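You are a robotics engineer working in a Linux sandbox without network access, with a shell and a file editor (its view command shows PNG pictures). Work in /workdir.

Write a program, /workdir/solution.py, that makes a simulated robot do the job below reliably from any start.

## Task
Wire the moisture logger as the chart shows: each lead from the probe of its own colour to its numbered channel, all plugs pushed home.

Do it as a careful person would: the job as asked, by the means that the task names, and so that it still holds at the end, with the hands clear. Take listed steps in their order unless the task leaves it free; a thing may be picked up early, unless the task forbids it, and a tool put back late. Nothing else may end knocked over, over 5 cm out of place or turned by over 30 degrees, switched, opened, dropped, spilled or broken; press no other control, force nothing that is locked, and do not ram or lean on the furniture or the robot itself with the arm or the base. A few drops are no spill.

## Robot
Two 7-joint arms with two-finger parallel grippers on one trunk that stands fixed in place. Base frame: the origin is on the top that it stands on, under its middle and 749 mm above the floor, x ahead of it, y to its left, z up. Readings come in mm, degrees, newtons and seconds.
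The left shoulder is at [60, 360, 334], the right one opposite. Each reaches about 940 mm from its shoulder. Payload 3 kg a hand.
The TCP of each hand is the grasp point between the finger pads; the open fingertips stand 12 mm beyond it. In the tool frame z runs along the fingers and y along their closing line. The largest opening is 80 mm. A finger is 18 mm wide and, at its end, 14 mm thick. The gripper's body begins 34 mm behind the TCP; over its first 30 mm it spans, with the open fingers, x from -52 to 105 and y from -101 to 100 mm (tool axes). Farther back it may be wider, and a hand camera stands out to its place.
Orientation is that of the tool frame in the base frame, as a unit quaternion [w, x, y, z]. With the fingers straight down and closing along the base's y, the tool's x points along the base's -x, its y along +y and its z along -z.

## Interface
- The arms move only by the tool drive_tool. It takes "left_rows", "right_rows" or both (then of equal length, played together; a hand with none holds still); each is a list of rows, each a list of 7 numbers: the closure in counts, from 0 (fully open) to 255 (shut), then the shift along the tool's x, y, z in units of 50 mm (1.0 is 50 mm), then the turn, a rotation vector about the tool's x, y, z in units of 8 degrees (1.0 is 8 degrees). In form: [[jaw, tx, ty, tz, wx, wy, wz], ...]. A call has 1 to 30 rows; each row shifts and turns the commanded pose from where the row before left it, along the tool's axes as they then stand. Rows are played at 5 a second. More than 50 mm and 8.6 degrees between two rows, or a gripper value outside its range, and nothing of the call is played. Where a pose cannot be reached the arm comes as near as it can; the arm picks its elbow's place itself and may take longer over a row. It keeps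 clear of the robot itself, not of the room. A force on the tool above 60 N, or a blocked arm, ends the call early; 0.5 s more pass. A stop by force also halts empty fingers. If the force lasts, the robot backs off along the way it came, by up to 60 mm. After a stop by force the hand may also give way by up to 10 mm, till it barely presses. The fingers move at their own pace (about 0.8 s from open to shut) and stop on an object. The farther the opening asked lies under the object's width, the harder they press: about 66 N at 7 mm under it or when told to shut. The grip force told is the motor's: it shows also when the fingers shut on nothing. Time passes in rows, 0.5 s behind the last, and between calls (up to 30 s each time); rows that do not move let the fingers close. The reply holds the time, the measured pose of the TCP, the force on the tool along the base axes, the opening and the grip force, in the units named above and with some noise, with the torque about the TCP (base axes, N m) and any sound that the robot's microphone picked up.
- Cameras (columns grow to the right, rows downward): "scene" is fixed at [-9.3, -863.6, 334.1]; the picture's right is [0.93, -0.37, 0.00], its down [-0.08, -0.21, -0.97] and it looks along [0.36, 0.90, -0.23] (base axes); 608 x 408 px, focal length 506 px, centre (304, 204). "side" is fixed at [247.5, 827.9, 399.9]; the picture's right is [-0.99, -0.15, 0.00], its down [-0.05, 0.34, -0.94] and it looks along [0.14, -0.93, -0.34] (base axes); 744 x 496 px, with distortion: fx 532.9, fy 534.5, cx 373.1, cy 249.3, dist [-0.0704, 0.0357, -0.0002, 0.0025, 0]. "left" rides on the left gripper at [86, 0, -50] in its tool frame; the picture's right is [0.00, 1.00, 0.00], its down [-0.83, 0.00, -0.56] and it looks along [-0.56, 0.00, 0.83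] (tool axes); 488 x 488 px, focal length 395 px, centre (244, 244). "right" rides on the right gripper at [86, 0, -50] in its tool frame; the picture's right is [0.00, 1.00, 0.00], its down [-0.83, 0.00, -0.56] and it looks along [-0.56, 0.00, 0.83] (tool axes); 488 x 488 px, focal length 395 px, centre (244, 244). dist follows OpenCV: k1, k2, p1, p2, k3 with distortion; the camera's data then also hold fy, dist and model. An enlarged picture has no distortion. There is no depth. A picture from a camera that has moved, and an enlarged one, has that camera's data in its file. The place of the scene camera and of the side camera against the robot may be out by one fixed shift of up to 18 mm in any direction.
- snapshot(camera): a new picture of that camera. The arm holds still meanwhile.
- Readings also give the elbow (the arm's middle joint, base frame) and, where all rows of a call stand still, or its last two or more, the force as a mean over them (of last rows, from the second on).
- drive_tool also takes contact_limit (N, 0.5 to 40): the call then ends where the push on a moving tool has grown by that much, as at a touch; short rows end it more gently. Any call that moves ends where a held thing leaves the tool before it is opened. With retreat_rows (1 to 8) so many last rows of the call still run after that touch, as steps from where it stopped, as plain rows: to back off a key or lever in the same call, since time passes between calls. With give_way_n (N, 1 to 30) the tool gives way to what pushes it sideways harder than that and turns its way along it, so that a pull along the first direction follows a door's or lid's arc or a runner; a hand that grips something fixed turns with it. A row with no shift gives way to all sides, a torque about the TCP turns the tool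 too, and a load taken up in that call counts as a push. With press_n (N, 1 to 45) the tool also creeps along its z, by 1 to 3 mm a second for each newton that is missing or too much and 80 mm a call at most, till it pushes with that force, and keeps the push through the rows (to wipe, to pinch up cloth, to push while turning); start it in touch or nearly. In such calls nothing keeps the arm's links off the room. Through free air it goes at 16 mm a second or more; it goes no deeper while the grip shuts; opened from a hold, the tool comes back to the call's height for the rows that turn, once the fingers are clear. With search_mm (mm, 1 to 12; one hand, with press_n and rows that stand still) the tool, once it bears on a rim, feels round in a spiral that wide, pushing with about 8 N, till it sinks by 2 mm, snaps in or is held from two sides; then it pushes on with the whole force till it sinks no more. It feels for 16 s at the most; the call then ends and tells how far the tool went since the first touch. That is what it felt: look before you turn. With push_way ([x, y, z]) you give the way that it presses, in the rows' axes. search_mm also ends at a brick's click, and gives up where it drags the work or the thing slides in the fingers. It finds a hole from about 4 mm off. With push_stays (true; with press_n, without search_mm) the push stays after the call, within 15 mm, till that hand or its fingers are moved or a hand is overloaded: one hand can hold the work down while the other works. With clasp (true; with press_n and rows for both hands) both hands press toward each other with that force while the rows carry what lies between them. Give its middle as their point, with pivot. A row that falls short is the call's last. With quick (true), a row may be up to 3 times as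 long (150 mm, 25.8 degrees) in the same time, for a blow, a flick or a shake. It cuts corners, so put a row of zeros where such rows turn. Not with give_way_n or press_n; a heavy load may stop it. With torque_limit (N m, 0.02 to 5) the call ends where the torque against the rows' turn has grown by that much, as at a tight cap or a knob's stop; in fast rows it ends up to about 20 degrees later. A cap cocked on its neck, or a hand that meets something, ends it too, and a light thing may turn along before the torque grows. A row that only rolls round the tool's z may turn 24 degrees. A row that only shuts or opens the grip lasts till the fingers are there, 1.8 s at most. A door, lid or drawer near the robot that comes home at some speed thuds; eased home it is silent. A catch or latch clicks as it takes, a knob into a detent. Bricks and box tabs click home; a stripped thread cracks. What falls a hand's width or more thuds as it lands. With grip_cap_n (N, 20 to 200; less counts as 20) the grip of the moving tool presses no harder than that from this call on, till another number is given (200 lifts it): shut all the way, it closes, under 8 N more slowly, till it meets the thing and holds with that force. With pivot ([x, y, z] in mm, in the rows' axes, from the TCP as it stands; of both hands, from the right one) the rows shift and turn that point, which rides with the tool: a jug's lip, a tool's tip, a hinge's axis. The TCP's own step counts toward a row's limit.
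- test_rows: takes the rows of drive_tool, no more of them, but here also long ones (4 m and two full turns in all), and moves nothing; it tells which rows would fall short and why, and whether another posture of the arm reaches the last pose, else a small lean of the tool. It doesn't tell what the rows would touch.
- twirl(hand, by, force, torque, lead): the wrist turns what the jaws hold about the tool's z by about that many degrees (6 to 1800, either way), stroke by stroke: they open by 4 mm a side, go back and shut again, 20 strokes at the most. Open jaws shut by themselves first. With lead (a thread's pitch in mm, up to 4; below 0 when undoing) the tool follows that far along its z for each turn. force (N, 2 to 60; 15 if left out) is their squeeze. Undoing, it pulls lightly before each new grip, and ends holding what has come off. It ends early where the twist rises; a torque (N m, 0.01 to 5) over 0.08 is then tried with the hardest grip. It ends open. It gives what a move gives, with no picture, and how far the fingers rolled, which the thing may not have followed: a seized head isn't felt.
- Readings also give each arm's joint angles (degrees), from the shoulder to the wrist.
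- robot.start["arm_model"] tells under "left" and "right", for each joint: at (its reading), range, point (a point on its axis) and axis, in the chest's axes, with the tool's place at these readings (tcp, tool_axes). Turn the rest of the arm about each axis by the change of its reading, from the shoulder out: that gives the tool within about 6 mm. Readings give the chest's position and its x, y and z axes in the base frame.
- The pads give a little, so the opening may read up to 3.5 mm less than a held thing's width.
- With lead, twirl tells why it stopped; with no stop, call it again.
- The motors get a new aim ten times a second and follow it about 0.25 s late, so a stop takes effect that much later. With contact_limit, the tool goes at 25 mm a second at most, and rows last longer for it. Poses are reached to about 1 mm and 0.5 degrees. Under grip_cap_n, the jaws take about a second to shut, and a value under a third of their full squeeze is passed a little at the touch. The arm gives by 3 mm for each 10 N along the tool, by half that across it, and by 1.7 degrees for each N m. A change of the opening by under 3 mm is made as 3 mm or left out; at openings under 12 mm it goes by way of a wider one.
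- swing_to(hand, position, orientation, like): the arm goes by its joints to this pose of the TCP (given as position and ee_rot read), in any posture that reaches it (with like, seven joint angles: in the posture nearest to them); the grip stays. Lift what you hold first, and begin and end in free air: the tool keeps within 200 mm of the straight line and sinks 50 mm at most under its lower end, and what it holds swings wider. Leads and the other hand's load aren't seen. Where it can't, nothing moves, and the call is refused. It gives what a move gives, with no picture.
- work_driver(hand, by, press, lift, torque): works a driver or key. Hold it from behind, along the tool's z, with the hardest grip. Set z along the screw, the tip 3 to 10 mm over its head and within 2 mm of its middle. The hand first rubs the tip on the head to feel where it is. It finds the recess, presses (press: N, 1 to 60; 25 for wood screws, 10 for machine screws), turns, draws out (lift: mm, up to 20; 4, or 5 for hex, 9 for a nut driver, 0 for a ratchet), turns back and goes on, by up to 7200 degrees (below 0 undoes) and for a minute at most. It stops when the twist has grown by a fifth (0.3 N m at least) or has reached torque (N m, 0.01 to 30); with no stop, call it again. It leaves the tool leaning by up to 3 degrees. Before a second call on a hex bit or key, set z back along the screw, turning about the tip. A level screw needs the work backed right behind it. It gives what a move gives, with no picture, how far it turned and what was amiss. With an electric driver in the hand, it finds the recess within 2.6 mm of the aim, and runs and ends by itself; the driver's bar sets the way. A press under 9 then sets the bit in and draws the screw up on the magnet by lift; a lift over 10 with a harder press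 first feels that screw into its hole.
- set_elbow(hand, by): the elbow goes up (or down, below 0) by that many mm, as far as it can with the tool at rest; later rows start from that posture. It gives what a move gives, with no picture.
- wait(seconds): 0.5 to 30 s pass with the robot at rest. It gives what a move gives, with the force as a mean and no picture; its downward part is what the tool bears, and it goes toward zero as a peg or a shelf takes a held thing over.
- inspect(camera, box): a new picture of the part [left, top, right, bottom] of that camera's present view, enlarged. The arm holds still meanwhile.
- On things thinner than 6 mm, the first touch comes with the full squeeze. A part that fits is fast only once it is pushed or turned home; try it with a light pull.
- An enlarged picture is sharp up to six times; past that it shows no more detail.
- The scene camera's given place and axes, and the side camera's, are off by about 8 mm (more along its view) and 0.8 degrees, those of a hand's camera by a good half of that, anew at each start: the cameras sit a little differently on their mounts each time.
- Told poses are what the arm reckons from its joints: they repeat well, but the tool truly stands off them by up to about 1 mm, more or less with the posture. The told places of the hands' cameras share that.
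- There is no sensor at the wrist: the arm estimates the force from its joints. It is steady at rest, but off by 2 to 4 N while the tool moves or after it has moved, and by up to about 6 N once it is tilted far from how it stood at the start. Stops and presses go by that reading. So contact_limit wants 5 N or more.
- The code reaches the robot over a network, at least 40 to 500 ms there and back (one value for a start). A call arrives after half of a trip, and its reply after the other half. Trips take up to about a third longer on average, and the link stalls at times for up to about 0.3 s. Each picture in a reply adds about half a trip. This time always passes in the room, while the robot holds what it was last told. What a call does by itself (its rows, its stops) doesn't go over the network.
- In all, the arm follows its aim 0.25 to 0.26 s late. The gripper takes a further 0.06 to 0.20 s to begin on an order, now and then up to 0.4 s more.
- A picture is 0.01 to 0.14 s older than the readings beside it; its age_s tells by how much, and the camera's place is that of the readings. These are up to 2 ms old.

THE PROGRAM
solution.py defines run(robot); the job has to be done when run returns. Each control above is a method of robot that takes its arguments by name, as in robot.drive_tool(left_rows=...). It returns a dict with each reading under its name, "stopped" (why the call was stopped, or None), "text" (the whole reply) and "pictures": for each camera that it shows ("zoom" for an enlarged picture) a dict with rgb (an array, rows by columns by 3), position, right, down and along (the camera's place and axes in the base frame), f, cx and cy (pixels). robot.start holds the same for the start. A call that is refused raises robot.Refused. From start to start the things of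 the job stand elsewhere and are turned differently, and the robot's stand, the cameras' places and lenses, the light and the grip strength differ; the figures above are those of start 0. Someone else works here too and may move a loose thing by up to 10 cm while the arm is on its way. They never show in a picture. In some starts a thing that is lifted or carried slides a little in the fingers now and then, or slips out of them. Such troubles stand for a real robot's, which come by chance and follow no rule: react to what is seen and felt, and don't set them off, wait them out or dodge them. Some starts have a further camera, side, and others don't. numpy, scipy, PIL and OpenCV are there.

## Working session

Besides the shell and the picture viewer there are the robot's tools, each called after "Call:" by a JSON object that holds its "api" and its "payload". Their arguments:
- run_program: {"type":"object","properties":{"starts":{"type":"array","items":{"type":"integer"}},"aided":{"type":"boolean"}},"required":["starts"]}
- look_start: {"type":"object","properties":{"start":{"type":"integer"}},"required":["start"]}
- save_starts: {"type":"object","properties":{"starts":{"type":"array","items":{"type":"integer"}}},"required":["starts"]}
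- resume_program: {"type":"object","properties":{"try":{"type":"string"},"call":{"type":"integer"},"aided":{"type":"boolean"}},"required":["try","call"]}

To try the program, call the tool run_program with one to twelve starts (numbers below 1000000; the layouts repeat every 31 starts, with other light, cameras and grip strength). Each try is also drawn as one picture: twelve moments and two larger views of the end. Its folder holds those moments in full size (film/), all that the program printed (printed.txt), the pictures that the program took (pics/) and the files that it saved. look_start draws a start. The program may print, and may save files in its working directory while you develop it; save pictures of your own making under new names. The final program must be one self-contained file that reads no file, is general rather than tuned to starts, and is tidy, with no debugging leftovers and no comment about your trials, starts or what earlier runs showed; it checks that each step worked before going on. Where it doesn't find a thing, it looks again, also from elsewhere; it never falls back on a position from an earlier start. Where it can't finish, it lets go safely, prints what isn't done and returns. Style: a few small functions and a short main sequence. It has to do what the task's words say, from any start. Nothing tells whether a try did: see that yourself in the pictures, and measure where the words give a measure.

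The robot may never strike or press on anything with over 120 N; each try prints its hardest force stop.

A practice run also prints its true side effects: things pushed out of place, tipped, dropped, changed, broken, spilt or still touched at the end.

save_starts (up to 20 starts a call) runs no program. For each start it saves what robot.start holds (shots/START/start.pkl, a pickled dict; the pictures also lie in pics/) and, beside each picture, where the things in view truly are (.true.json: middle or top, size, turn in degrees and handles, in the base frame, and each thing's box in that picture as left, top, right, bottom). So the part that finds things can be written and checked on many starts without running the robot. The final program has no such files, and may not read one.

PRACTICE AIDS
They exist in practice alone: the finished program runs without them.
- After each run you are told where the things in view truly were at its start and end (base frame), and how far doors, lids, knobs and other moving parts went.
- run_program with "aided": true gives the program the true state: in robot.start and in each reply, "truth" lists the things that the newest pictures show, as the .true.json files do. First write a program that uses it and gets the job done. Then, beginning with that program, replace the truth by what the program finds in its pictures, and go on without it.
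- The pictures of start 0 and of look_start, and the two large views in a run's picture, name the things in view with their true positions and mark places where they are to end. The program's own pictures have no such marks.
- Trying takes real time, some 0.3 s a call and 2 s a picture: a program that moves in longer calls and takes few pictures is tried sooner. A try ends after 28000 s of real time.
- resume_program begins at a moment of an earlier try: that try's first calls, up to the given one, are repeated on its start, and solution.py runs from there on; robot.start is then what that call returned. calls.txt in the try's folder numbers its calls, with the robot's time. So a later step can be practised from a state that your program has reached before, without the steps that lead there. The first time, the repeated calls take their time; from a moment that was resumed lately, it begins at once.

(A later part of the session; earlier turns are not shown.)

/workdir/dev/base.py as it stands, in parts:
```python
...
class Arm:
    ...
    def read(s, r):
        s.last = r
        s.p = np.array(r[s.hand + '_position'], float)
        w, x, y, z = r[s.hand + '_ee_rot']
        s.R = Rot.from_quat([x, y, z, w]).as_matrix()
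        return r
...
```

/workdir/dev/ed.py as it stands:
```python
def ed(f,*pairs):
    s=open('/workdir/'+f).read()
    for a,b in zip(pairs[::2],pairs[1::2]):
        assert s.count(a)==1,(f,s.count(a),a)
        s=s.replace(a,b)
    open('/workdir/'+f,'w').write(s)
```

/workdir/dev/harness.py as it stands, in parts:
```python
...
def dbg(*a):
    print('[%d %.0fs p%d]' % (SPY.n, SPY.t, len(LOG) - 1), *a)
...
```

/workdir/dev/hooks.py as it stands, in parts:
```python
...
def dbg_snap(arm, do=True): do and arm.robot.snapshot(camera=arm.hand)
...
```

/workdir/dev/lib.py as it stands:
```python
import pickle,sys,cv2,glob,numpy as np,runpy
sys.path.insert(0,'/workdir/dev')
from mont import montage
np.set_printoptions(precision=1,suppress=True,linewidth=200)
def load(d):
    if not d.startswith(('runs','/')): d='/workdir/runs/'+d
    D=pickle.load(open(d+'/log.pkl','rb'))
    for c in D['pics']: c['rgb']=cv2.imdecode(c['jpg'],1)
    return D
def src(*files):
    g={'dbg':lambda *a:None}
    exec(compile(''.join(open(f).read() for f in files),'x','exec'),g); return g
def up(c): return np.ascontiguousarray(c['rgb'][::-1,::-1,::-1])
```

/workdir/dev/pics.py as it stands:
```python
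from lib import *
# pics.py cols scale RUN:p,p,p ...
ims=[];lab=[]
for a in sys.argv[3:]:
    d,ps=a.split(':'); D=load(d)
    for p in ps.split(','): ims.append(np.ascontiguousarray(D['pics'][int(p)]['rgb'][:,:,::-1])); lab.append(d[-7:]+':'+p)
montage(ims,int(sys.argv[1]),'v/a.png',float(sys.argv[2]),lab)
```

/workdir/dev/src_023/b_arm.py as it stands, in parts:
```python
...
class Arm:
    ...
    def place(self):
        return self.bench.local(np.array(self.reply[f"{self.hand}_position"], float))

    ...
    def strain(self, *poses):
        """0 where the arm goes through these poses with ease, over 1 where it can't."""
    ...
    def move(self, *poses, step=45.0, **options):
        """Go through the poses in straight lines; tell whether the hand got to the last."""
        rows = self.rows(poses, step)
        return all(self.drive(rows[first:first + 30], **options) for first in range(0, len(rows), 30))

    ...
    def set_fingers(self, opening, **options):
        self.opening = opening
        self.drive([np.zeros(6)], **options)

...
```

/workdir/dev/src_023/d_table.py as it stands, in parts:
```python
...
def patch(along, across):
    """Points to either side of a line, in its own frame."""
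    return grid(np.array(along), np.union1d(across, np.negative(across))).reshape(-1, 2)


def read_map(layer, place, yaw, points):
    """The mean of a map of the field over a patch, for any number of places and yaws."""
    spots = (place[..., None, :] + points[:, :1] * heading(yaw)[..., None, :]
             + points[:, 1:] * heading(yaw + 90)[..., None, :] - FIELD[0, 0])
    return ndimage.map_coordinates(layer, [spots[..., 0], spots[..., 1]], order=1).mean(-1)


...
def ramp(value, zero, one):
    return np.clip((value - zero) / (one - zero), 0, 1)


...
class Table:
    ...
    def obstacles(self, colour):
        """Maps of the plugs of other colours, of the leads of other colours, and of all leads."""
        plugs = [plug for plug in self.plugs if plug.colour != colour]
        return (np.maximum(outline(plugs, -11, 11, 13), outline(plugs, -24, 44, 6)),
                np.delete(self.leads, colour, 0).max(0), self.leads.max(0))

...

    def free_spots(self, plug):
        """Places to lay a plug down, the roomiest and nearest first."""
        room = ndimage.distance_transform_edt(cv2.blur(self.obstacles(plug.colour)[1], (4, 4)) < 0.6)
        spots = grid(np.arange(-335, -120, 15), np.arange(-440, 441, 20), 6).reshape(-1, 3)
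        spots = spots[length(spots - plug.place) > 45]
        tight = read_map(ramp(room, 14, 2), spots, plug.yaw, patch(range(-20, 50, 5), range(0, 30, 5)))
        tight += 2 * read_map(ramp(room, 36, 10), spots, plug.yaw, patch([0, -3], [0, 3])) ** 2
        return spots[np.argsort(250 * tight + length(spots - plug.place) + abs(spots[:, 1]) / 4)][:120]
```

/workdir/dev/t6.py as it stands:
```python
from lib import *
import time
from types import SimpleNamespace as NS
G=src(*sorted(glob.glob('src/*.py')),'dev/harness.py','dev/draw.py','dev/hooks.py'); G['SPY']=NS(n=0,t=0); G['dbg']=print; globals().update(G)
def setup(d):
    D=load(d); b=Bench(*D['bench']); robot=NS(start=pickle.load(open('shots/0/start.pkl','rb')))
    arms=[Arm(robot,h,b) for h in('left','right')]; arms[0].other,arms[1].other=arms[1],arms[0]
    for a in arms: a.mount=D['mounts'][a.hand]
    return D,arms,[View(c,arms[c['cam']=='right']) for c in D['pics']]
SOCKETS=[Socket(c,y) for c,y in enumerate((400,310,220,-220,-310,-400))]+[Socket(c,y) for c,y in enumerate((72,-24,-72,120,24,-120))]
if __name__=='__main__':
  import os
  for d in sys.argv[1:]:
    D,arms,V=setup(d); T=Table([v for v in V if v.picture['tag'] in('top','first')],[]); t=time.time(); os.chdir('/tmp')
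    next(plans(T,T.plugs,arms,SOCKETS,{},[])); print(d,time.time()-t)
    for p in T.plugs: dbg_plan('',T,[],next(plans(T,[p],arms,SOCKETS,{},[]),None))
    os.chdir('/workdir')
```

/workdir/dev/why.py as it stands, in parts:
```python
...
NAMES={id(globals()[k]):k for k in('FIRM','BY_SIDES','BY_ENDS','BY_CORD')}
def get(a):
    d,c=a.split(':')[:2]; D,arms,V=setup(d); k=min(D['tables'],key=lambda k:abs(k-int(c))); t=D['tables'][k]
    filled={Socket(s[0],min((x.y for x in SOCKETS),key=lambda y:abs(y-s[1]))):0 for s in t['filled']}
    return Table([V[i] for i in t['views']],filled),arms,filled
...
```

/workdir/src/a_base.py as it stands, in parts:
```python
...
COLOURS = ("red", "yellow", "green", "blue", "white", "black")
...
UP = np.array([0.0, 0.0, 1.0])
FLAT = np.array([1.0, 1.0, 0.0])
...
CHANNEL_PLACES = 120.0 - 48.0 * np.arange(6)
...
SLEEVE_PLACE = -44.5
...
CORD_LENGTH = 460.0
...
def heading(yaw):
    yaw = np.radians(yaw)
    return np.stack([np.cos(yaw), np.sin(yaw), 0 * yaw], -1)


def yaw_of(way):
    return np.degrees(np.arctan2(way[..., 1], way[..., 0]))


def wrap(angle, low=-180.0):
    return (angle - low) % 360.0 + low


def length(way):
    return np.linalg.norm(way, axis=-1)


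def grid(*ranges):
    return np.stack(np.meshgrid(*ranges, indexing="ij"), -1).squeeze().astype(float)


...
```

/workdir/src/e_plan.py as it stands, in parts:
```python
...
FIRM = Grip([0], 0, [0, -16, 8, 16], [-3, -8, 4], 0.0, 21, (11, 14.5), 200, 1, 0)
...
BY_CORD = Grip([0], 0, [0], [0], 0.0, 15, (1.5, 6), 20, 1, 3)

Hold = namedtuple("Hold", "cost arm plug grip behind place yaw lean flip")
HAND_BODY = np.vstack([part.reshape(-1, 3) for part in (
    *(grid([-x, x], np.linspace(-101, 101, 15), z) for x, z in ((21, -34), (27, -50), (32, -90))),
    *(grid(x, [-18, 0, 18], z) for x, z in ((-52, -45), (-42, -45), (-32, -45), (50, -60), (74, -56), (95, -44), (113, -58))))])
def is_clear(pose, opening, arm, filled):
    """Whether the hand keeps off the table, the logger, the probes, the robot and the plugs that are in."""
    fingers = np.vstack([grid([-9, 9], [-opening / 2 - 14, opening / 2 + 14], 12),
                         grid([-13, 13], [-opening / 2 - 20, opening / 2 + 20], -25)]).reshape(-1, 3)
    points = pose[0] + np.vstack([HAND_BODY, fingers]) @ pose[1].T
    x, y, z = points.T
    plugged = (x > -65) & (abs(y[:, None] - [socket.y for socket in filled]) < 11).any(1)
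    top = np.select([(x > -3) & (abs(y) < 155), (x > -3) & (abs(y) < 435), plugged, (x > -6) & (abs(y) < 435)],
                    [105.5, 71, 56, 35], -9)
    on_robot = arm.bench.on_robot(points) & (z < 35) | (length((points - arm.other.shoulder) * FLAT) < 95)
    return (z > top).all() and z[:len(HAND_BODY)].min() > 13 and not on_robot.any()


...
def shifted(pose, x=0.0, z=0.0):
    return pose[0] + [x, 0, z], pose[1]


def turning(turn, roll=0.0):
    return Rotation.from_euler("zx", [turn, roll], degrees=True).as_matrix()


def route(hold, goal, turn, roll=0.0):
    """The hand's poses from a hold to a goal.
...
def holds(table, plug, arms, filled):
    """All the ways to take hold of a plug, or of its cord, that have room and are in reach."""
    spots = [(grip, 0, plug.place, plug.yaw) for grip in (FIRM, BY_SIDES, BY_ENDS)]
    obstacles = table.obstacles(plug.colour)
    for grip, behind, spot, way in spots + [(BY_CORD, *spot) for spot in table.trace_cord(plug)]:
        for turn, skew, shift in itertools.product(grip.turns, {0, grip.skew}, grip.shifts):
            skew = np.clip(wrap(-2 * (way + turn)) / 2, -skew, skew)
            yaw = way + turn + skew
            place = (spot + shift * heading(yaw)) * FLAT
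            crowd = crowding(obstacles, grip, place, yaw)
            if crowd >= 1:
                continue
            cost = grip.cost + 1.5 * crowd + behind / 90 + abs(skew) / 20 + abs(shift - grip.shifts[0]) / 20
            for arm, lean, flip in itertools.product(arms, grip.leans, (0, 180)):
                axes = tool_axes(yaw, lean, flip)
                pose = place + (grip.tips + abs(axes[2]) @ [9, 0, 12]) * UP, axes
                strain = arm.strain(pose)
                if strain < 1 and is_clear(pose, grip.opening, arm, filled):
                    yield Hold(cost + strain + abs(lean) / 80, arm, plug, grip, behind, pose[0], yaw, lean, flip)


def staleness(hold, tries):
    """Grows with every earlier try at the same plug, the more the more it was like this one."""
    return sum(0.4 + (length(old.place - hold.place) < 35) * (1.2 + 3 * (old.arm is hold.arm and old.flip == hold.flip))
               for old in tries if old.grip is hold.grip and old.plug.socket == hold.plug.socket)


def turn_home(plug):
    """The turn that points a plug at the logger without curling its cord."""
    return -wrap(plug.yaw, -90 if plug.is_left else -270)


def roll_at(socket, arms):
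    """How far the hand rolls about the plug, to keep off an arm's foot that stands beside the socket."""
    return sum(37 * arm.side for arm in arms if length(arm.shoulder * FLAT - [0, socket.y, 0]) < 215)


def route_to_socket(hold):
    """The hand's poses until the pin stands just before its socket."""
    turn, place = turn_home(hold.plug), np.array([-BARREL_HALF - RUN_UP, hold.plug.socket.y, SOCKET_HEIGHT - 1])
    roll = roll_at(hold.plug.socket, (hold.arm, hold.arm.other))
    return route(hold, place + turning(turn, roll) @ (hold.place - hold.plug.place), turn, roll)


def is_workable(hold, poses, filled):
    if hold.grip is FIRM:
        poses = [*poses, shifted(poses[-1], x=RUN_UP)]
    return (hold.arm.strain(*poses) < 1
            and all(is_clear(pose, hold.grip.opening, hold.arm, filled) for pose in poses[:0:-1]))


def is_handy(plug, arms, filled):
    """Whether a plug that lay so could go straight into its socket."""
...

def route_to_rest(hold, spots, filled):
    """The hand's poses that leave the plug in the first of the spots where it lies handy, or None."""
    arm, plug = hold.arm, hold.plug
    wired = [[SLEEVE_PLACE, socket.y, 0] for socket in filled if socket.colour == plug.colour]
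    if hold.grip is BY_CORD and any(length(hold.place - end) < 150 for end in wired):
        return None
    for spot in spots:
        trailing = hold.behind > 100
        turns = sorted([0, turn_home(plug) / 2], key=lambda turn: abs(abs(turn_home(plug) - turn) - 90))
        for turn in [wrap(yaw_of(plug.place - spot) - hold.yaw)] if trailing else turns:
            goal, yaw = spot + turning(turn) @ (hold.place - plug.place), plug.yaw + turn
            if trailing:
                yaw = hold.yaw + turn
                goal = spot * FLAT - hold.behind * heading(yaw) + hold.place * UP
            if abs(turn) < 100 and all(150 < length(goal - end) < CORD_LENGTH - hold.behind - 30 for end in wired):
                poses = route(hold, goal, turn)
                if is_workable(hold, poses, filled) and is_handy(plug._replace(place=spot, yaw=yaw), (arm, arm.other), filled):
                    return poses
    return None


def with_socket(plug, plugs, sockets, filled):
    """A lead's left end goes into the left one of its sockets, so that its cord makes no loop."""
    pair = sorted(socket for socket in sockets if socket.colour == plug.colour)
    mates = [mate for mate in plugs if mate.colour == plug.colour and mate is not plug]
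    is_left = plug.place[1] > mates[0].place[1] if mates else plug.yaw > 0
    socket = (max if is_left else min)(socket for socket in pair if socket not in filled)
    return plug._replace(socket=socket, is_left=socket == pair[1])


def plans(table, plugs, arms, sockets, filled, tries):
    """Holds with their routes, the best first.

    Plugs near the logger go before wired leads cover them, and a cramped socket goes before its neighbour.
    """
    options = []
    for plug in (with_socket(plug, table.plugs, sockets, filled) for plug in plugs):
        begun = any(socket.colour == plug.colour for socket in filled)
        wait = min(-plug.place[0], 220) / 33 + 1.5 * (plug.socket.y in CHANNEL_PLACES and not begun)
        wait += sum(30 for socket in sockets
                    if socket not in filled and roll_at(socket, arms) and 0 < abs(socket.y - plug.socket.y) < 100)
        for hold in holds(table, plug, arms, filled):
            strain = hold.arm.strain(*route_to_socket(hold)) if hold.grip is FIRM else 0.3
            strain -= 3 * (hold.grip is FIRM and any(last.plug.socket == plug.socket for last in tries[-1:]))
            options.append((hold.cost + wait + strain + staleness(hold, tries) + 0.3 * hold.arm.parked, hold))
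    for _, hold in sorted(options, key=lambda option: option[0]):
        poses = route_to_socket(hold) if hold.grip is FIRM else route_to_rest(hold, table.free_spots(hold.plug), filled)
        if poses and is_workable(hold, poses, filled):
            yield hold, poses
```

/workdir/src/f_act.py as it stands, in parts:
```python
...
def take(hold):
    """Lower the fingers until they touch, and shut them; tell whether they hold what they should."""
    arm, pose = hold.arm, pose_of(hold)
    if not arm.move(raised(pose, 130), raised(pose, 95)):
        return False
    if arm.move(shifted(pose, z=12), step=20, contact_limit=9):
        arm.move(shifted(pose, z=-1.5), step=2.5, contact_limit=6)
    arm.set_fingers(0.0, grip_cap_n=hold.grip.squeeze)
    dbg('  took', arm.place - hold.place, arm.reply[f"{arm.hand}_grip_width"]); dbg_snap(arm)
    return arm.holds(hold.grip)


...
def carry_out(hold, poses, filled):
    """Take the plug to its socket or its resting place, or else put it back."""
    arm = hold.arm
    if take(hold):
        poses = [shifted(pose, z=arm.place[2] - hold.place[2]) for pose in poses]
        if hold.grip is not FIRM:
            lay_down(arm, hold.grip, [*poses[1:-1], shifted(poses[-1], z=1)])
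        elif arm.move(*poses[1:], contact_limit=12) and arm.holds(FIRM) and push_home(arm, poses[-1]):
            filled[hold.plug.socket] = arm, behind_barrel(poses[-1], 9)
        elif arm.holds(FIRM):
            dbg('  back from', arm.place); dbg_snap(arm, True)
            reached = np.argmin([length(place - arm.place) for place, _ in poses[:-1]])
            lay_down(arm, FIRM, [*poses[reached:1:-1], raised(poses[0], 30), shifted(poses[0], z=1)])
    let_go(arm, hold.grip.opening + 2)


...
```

View /workdir/v/a.png

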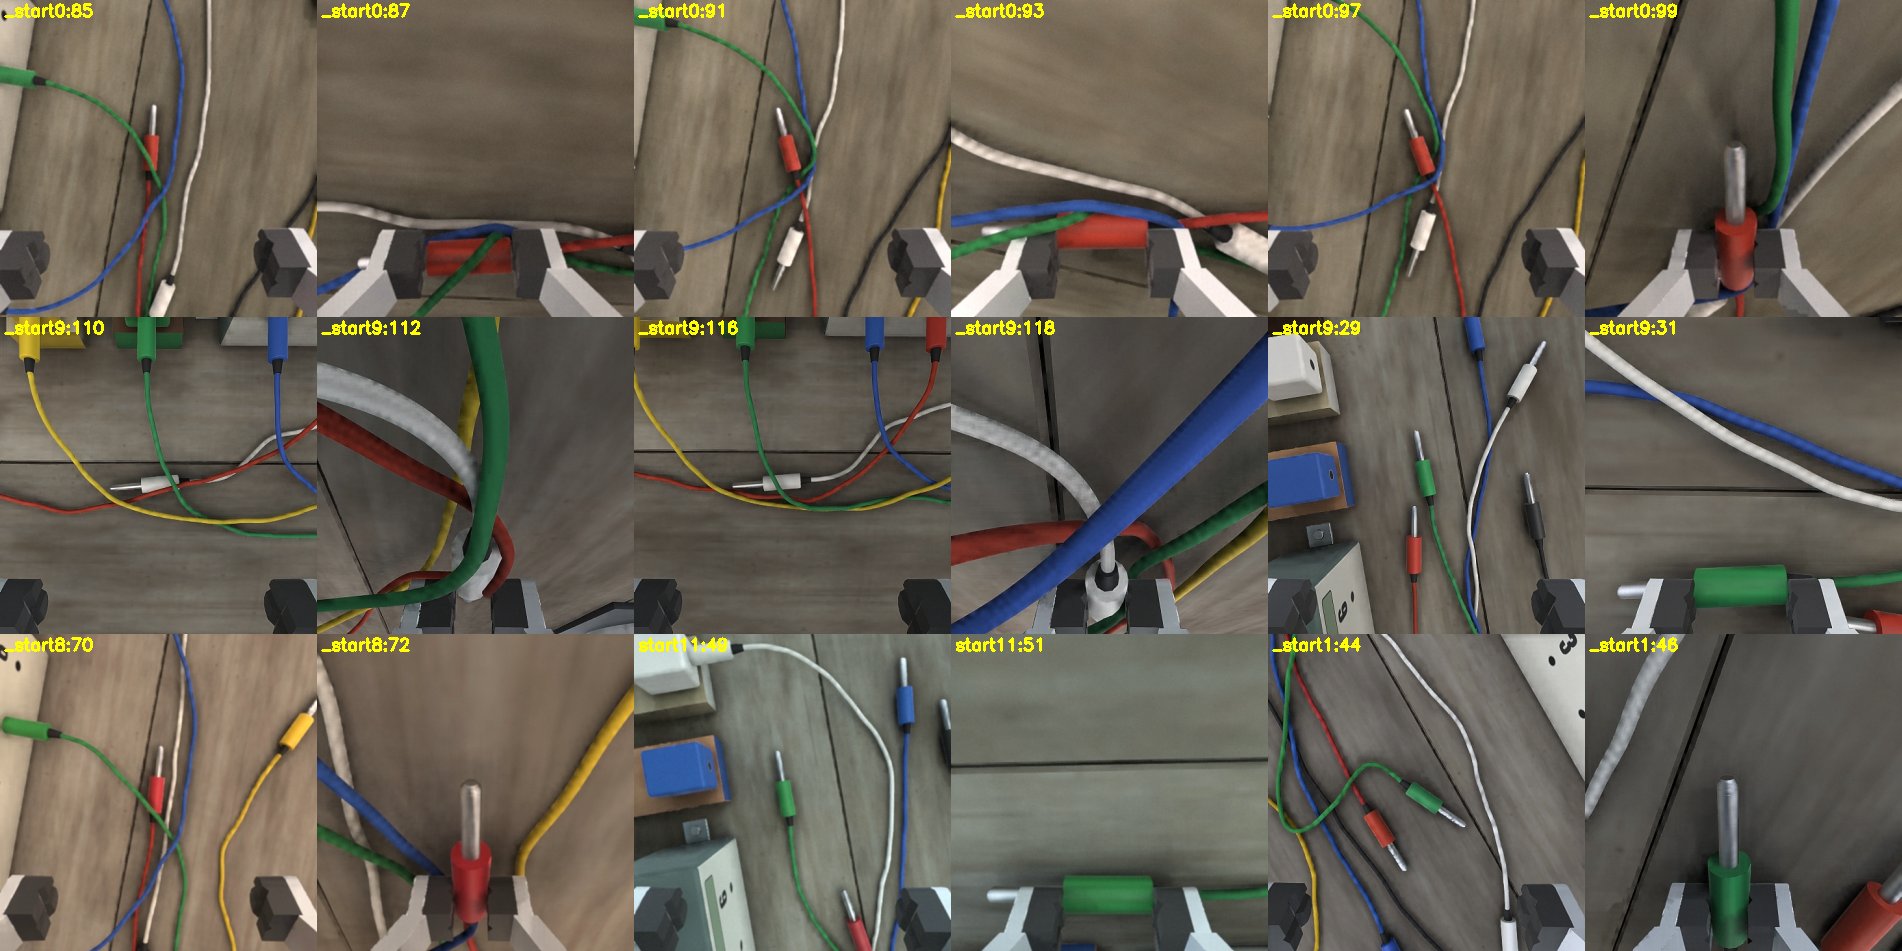

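```bash
cd /workdir && cat > /tmp/e1.py <<'EOF'
import sys,re; sys.path.insert(0,'/workdir/dev')
from ed import ed
s=open('/workdir/src/d_table.py').read()
s=s[:s.index('    def free_spots')]+'''    def tightness(self, colour, places, yaws):
        """How little room the other leads would leave to a plug at these places and yaws."""
        room = ndimage.distance_transform_edt(cv2.blur(self.obstacles(colour)[1], (4, 4)) < 0.6)
        return (read_map(ramp(room, 14, 2), places, yaws, patch(range(-20, 50, 5), range(0, 30, 5)))
                + 2 * read_map(ramp(room, 36, 10), places, yaws, patch([0, -3], [0, 3])) ** 2)
'''
open('/workdir/src/d_table.py','w').write(s)
s=open('/workdir/src/e_plan.py').read()
a=s.index('def route_to_rest'); b=s.index('def with_socket')
s=s[:a]+'''def resting_places(table, plug, trailing, arms, filled):
    """The plug as it might be laid down, the best first: where it lies handy, or else nearer to the middle."""
    spots = grid(np.arange(-335, -120, 15), np.arange(-440, 441, 20), 6).reshape(-1, 3)
    spots = spots[length(spots - plug.place) > 45]
    options = []
    for share in [0] if trailing else [0, 0.5, 1]:
        turn = np.clip(share * turn_home(plug), -95, 95)
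        yaws = yaw_of(plug.place - spots) if trailing else np.full(len(spots), plug.yaw + turn)
        costs = 250 * table.tightness(plug.colour, spots, yaws) + length(spots - plug.place) + abs(spots[:, 1]) / 4
        options += zip(costs + abs(abs(turn_home(plug) - turn) - 90), spots, yaws)
    laid = [plug._replace(place=spot, yaw=yaw) for _, spot, yaw in sorted(options, key=lambda option: option[0])]
    handy = (rest for rest in laid if is_handy(rest, arms, filled))
    central = (rest for rest in laid if length(rest.place - MIDDLE) < length(plug.place - MIDDLE) - 100)
    return [*itertools.islice(handy, 200), *itertools.islice(central, 100)]


def route_to_rest(hold, rests, filled):
    """The hand's poses that leave the plug in the first of the resting places that it gets to, or None."""
    wired = [[SLEEVE_PLACE, socket.y, 0] for socket in filled if socket.colour == hold.plug.colour]
    if hold.grip is BY_CORD and any(length(hold.place - end) < 150 for end in wired):
        return None
    for rest in rests:
        if hold.behind > TRAILING:
            turn = wrap(rest.yaw - hold.yaw)
            goal = rest.place * FLAT - hold.behind * heading(rest.yaw) + hold.place * UP
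        else:
            turn = rest.yaw - hold.plug.yaw
            goal = rest.place + turning(turn) @ (hold.place - hold.plug.place)
        if abs(turn) < 100 and all(150 < length(goal - end) < CORD_LENGTH - hold.behind - 30 for end in wired):
            poses = route(hold, goal, turn)
            if is_workable(hold, poses, filled):
                return poses
    return None


'''+s[b:]
s=s[:s.index('def plans')]+'''def delay(plug, plugs, filled):
    """How well a plug can wait. Those near the logger go first, before wired leads hang over them."""
    ends = [socket.y for socket in (*filled, plug.socket) if socket.colour == plug.colour]
    covered = [other for other in plugs if other.colour != plug.colour
               and other.place[0] > -40 - 75 * len(ends) and min(ends) - 50 < other.place[1] < max(ends) + 50]
    return min(-plug.place[0], 220) / 33 + 1.5 * (len(ends) == 1 and ends[0] in CHANNEL_PLACES) + 3 * len(covered)


def plans(table, plugs, arms, sockets, filled, tries):
    """Holds with their routes, the best first. A cramped socket goes before its neighbour."""
    cramped = [socket.y for socket in sockets if socket not in filled and roll_at(socket, arms)]
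    options, rests = [], {}
    for plug in (with_socket(plug, table.plugs, sockets, filled) for plug in plugs):
        if not any(0 < abs(y - plug.socket.y) < 100 for y in cramped):
            for hold in holds(table, plug, arms, filled):
                cost = hold.arm.strain(*route_to_socket(hold)) if hold.grip is FIRM else 0.3
                cost -= 3 * (hold.grip is FIRM and any(last.plug.socket == plug.socket for last in tries[-1:]))
                cost += delay(plug, table.plugs, filled) + staleness(hold, tries) + 0.3 * hold.arm.parked
                options.append((hold.cost + cost, hold))
    for _, hold in sorted(options, key=lambda option: option[0]):
        kind = hold.plug.socket, hold.behind > TRAILING
        if hold.grip is not FIRM and kind not in rests:
            rests[kind] = resting_places(table, hold.plug, kind[1], arms, filled)
        poses = route_to_socket(hold) if hold.grip is FIRM else route_to_rest(hold, rests[kind], filled)
        if poses and is_workable(hold, poses, filled):
            yield hold, poses
'''
open('/workdir/src/e_plan.py','w').write(s)
ed('src/e_plan.py',
'''np.vstack([grid([-9, 9], [-opening / 2 - 14, opening / 2 + 14], 12),
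                         grid([-13, 13], [-opening / 2 - 20, opening / 2 + 20], -25)]).reshape(-1, 3)''',
'''np.vstack([grid([-9, 9], np.linspace(-1, 1, 5) * (opening / 2 + 14), 12),
                         grid([-13, 13], np.linspace(-1, 1, 5) * (opening / 2 + 20), -25)]).reshape(-1, 3)''',
"abs(skew) / 20 + abs(shift - grip.shifts[0]) / 20","abs(skew) / 14 + abs(shift - grip.shifts[0]) / 12",
'''

Hold = namedtuple''','''
TRAILING = 100.0  # A plug that is farther than this from the fingers trails behind them.
MIDDLE = np.array([-210.0, 0.0, 6.0])

Hold = namedtuple''')
ed('src/f_act.py',
'''    arm.set_fingers(0.0, grip_cap_n=hold.grip.squeeze)
    dbg('  took', arm.place - hold.place, arm.reply[f"{arm.hand}_grip_width"]); dbg_snap(arm)''',
'''    if arm.place[2] < hold.place[2] + 9:
        arm.set_fingers(0.0, grip_cap_n=hold.grip.squeeze)
    dbg('  took', arm.place - hold.place, arm.reply[f"{arm.hand}_grip_width"]); dbg_snap(arm)''',
'''for pose in poses]
        if hold.grip is not FIRM''','''for pose in poses]
        arm.move(shifted(poses[0], z=6))
        if hold.grip is not FIRM''')
EOF
python3 /tmp/e1.py; cat > dev/plan1.py <<'EOF'
from why import *
for a in sys.argv[1:]:
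    T,arms,filled=get(a); t=time.time()
    if len(a.split(':'))>2: filled={s:0 for s in filled if s.y!=int(a.split(':')[2])}
    for h,r in itertools.islice(plans(T,T.plugs,arms,SOCKETS,filled,[]),2):
        print(a,COLOURS[h.plug.colour],h.plug.place[:2].round(),round(h.plug.yaw),NAMES[id(h.grip)],h.behind,h.arm.hand,h.lean,h.flip,'->',r[-1][0][:2].round(),'turn',round(Rotation.from_matrix(r[-1][1]@r[0][1].T).as_rotvec(degrees=True)[2]),'%.0fs'%(time.time()-t))
EOF
python3 dev/plan1.py 023_start1:765:-310 023_start4:630 023_start10:724:-310 023_start11:778 023_start6:436 023_start6:800; sh dev/build.sh 2
```

```text
023_start1:765:-310 black [-190. -373.] -49 BY_CORD 225 right 0 0 -> [-178.    5.] turn 17 2s
023_start1:765:-310 black [-190. -373.] -49 BY_CORD 225 right 0 180 -> [-178.    5.] turn 17 2s
023_start4:630 black [-234. -443.] -76 BY_CORD 255 left 0 0 -> [-182.  -47.] turn 23 3s
023_start4:630 black [-234. -443.] -76 BY_CORD 240 left 0 0 -> [-222. -100.] turn 24 3s
023_start10:724:-310 black [-173. -437.] -66 BY_CORD 270 right 0 0 -> [-164.  -30.] turn 23 7s
023_start10:724:-310 black [-173. -437.] -66 BY_CORD 270 right 0 180 -> [-164.  -30.] turn 23 7s
023_start11:778 black [-328.  -98.] -111 BY_SIDES 0 right 34 180 -> [-215.   20.] turn 95 4s
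023_start11:778 black [-328.  -98.] -111 BY_SIDES 0 right 34 180 -> [-224.   22.] turn 95 4s
023_start6:436 black [-281.  168.] 98 FIRM 0 right 16 0 -> [ -59. -120.] turn -98 2s
023_start6:436 black [-281.  168.] 98 FIRM 0 right 16 0 -> [ -64. -120.] turn -98 2s
unused ['os']
dry run ok
```

```bash
cd /workdir && rm -rf dev/src_025 && cp -r src dev/src_025
```

```text
(no output)
```

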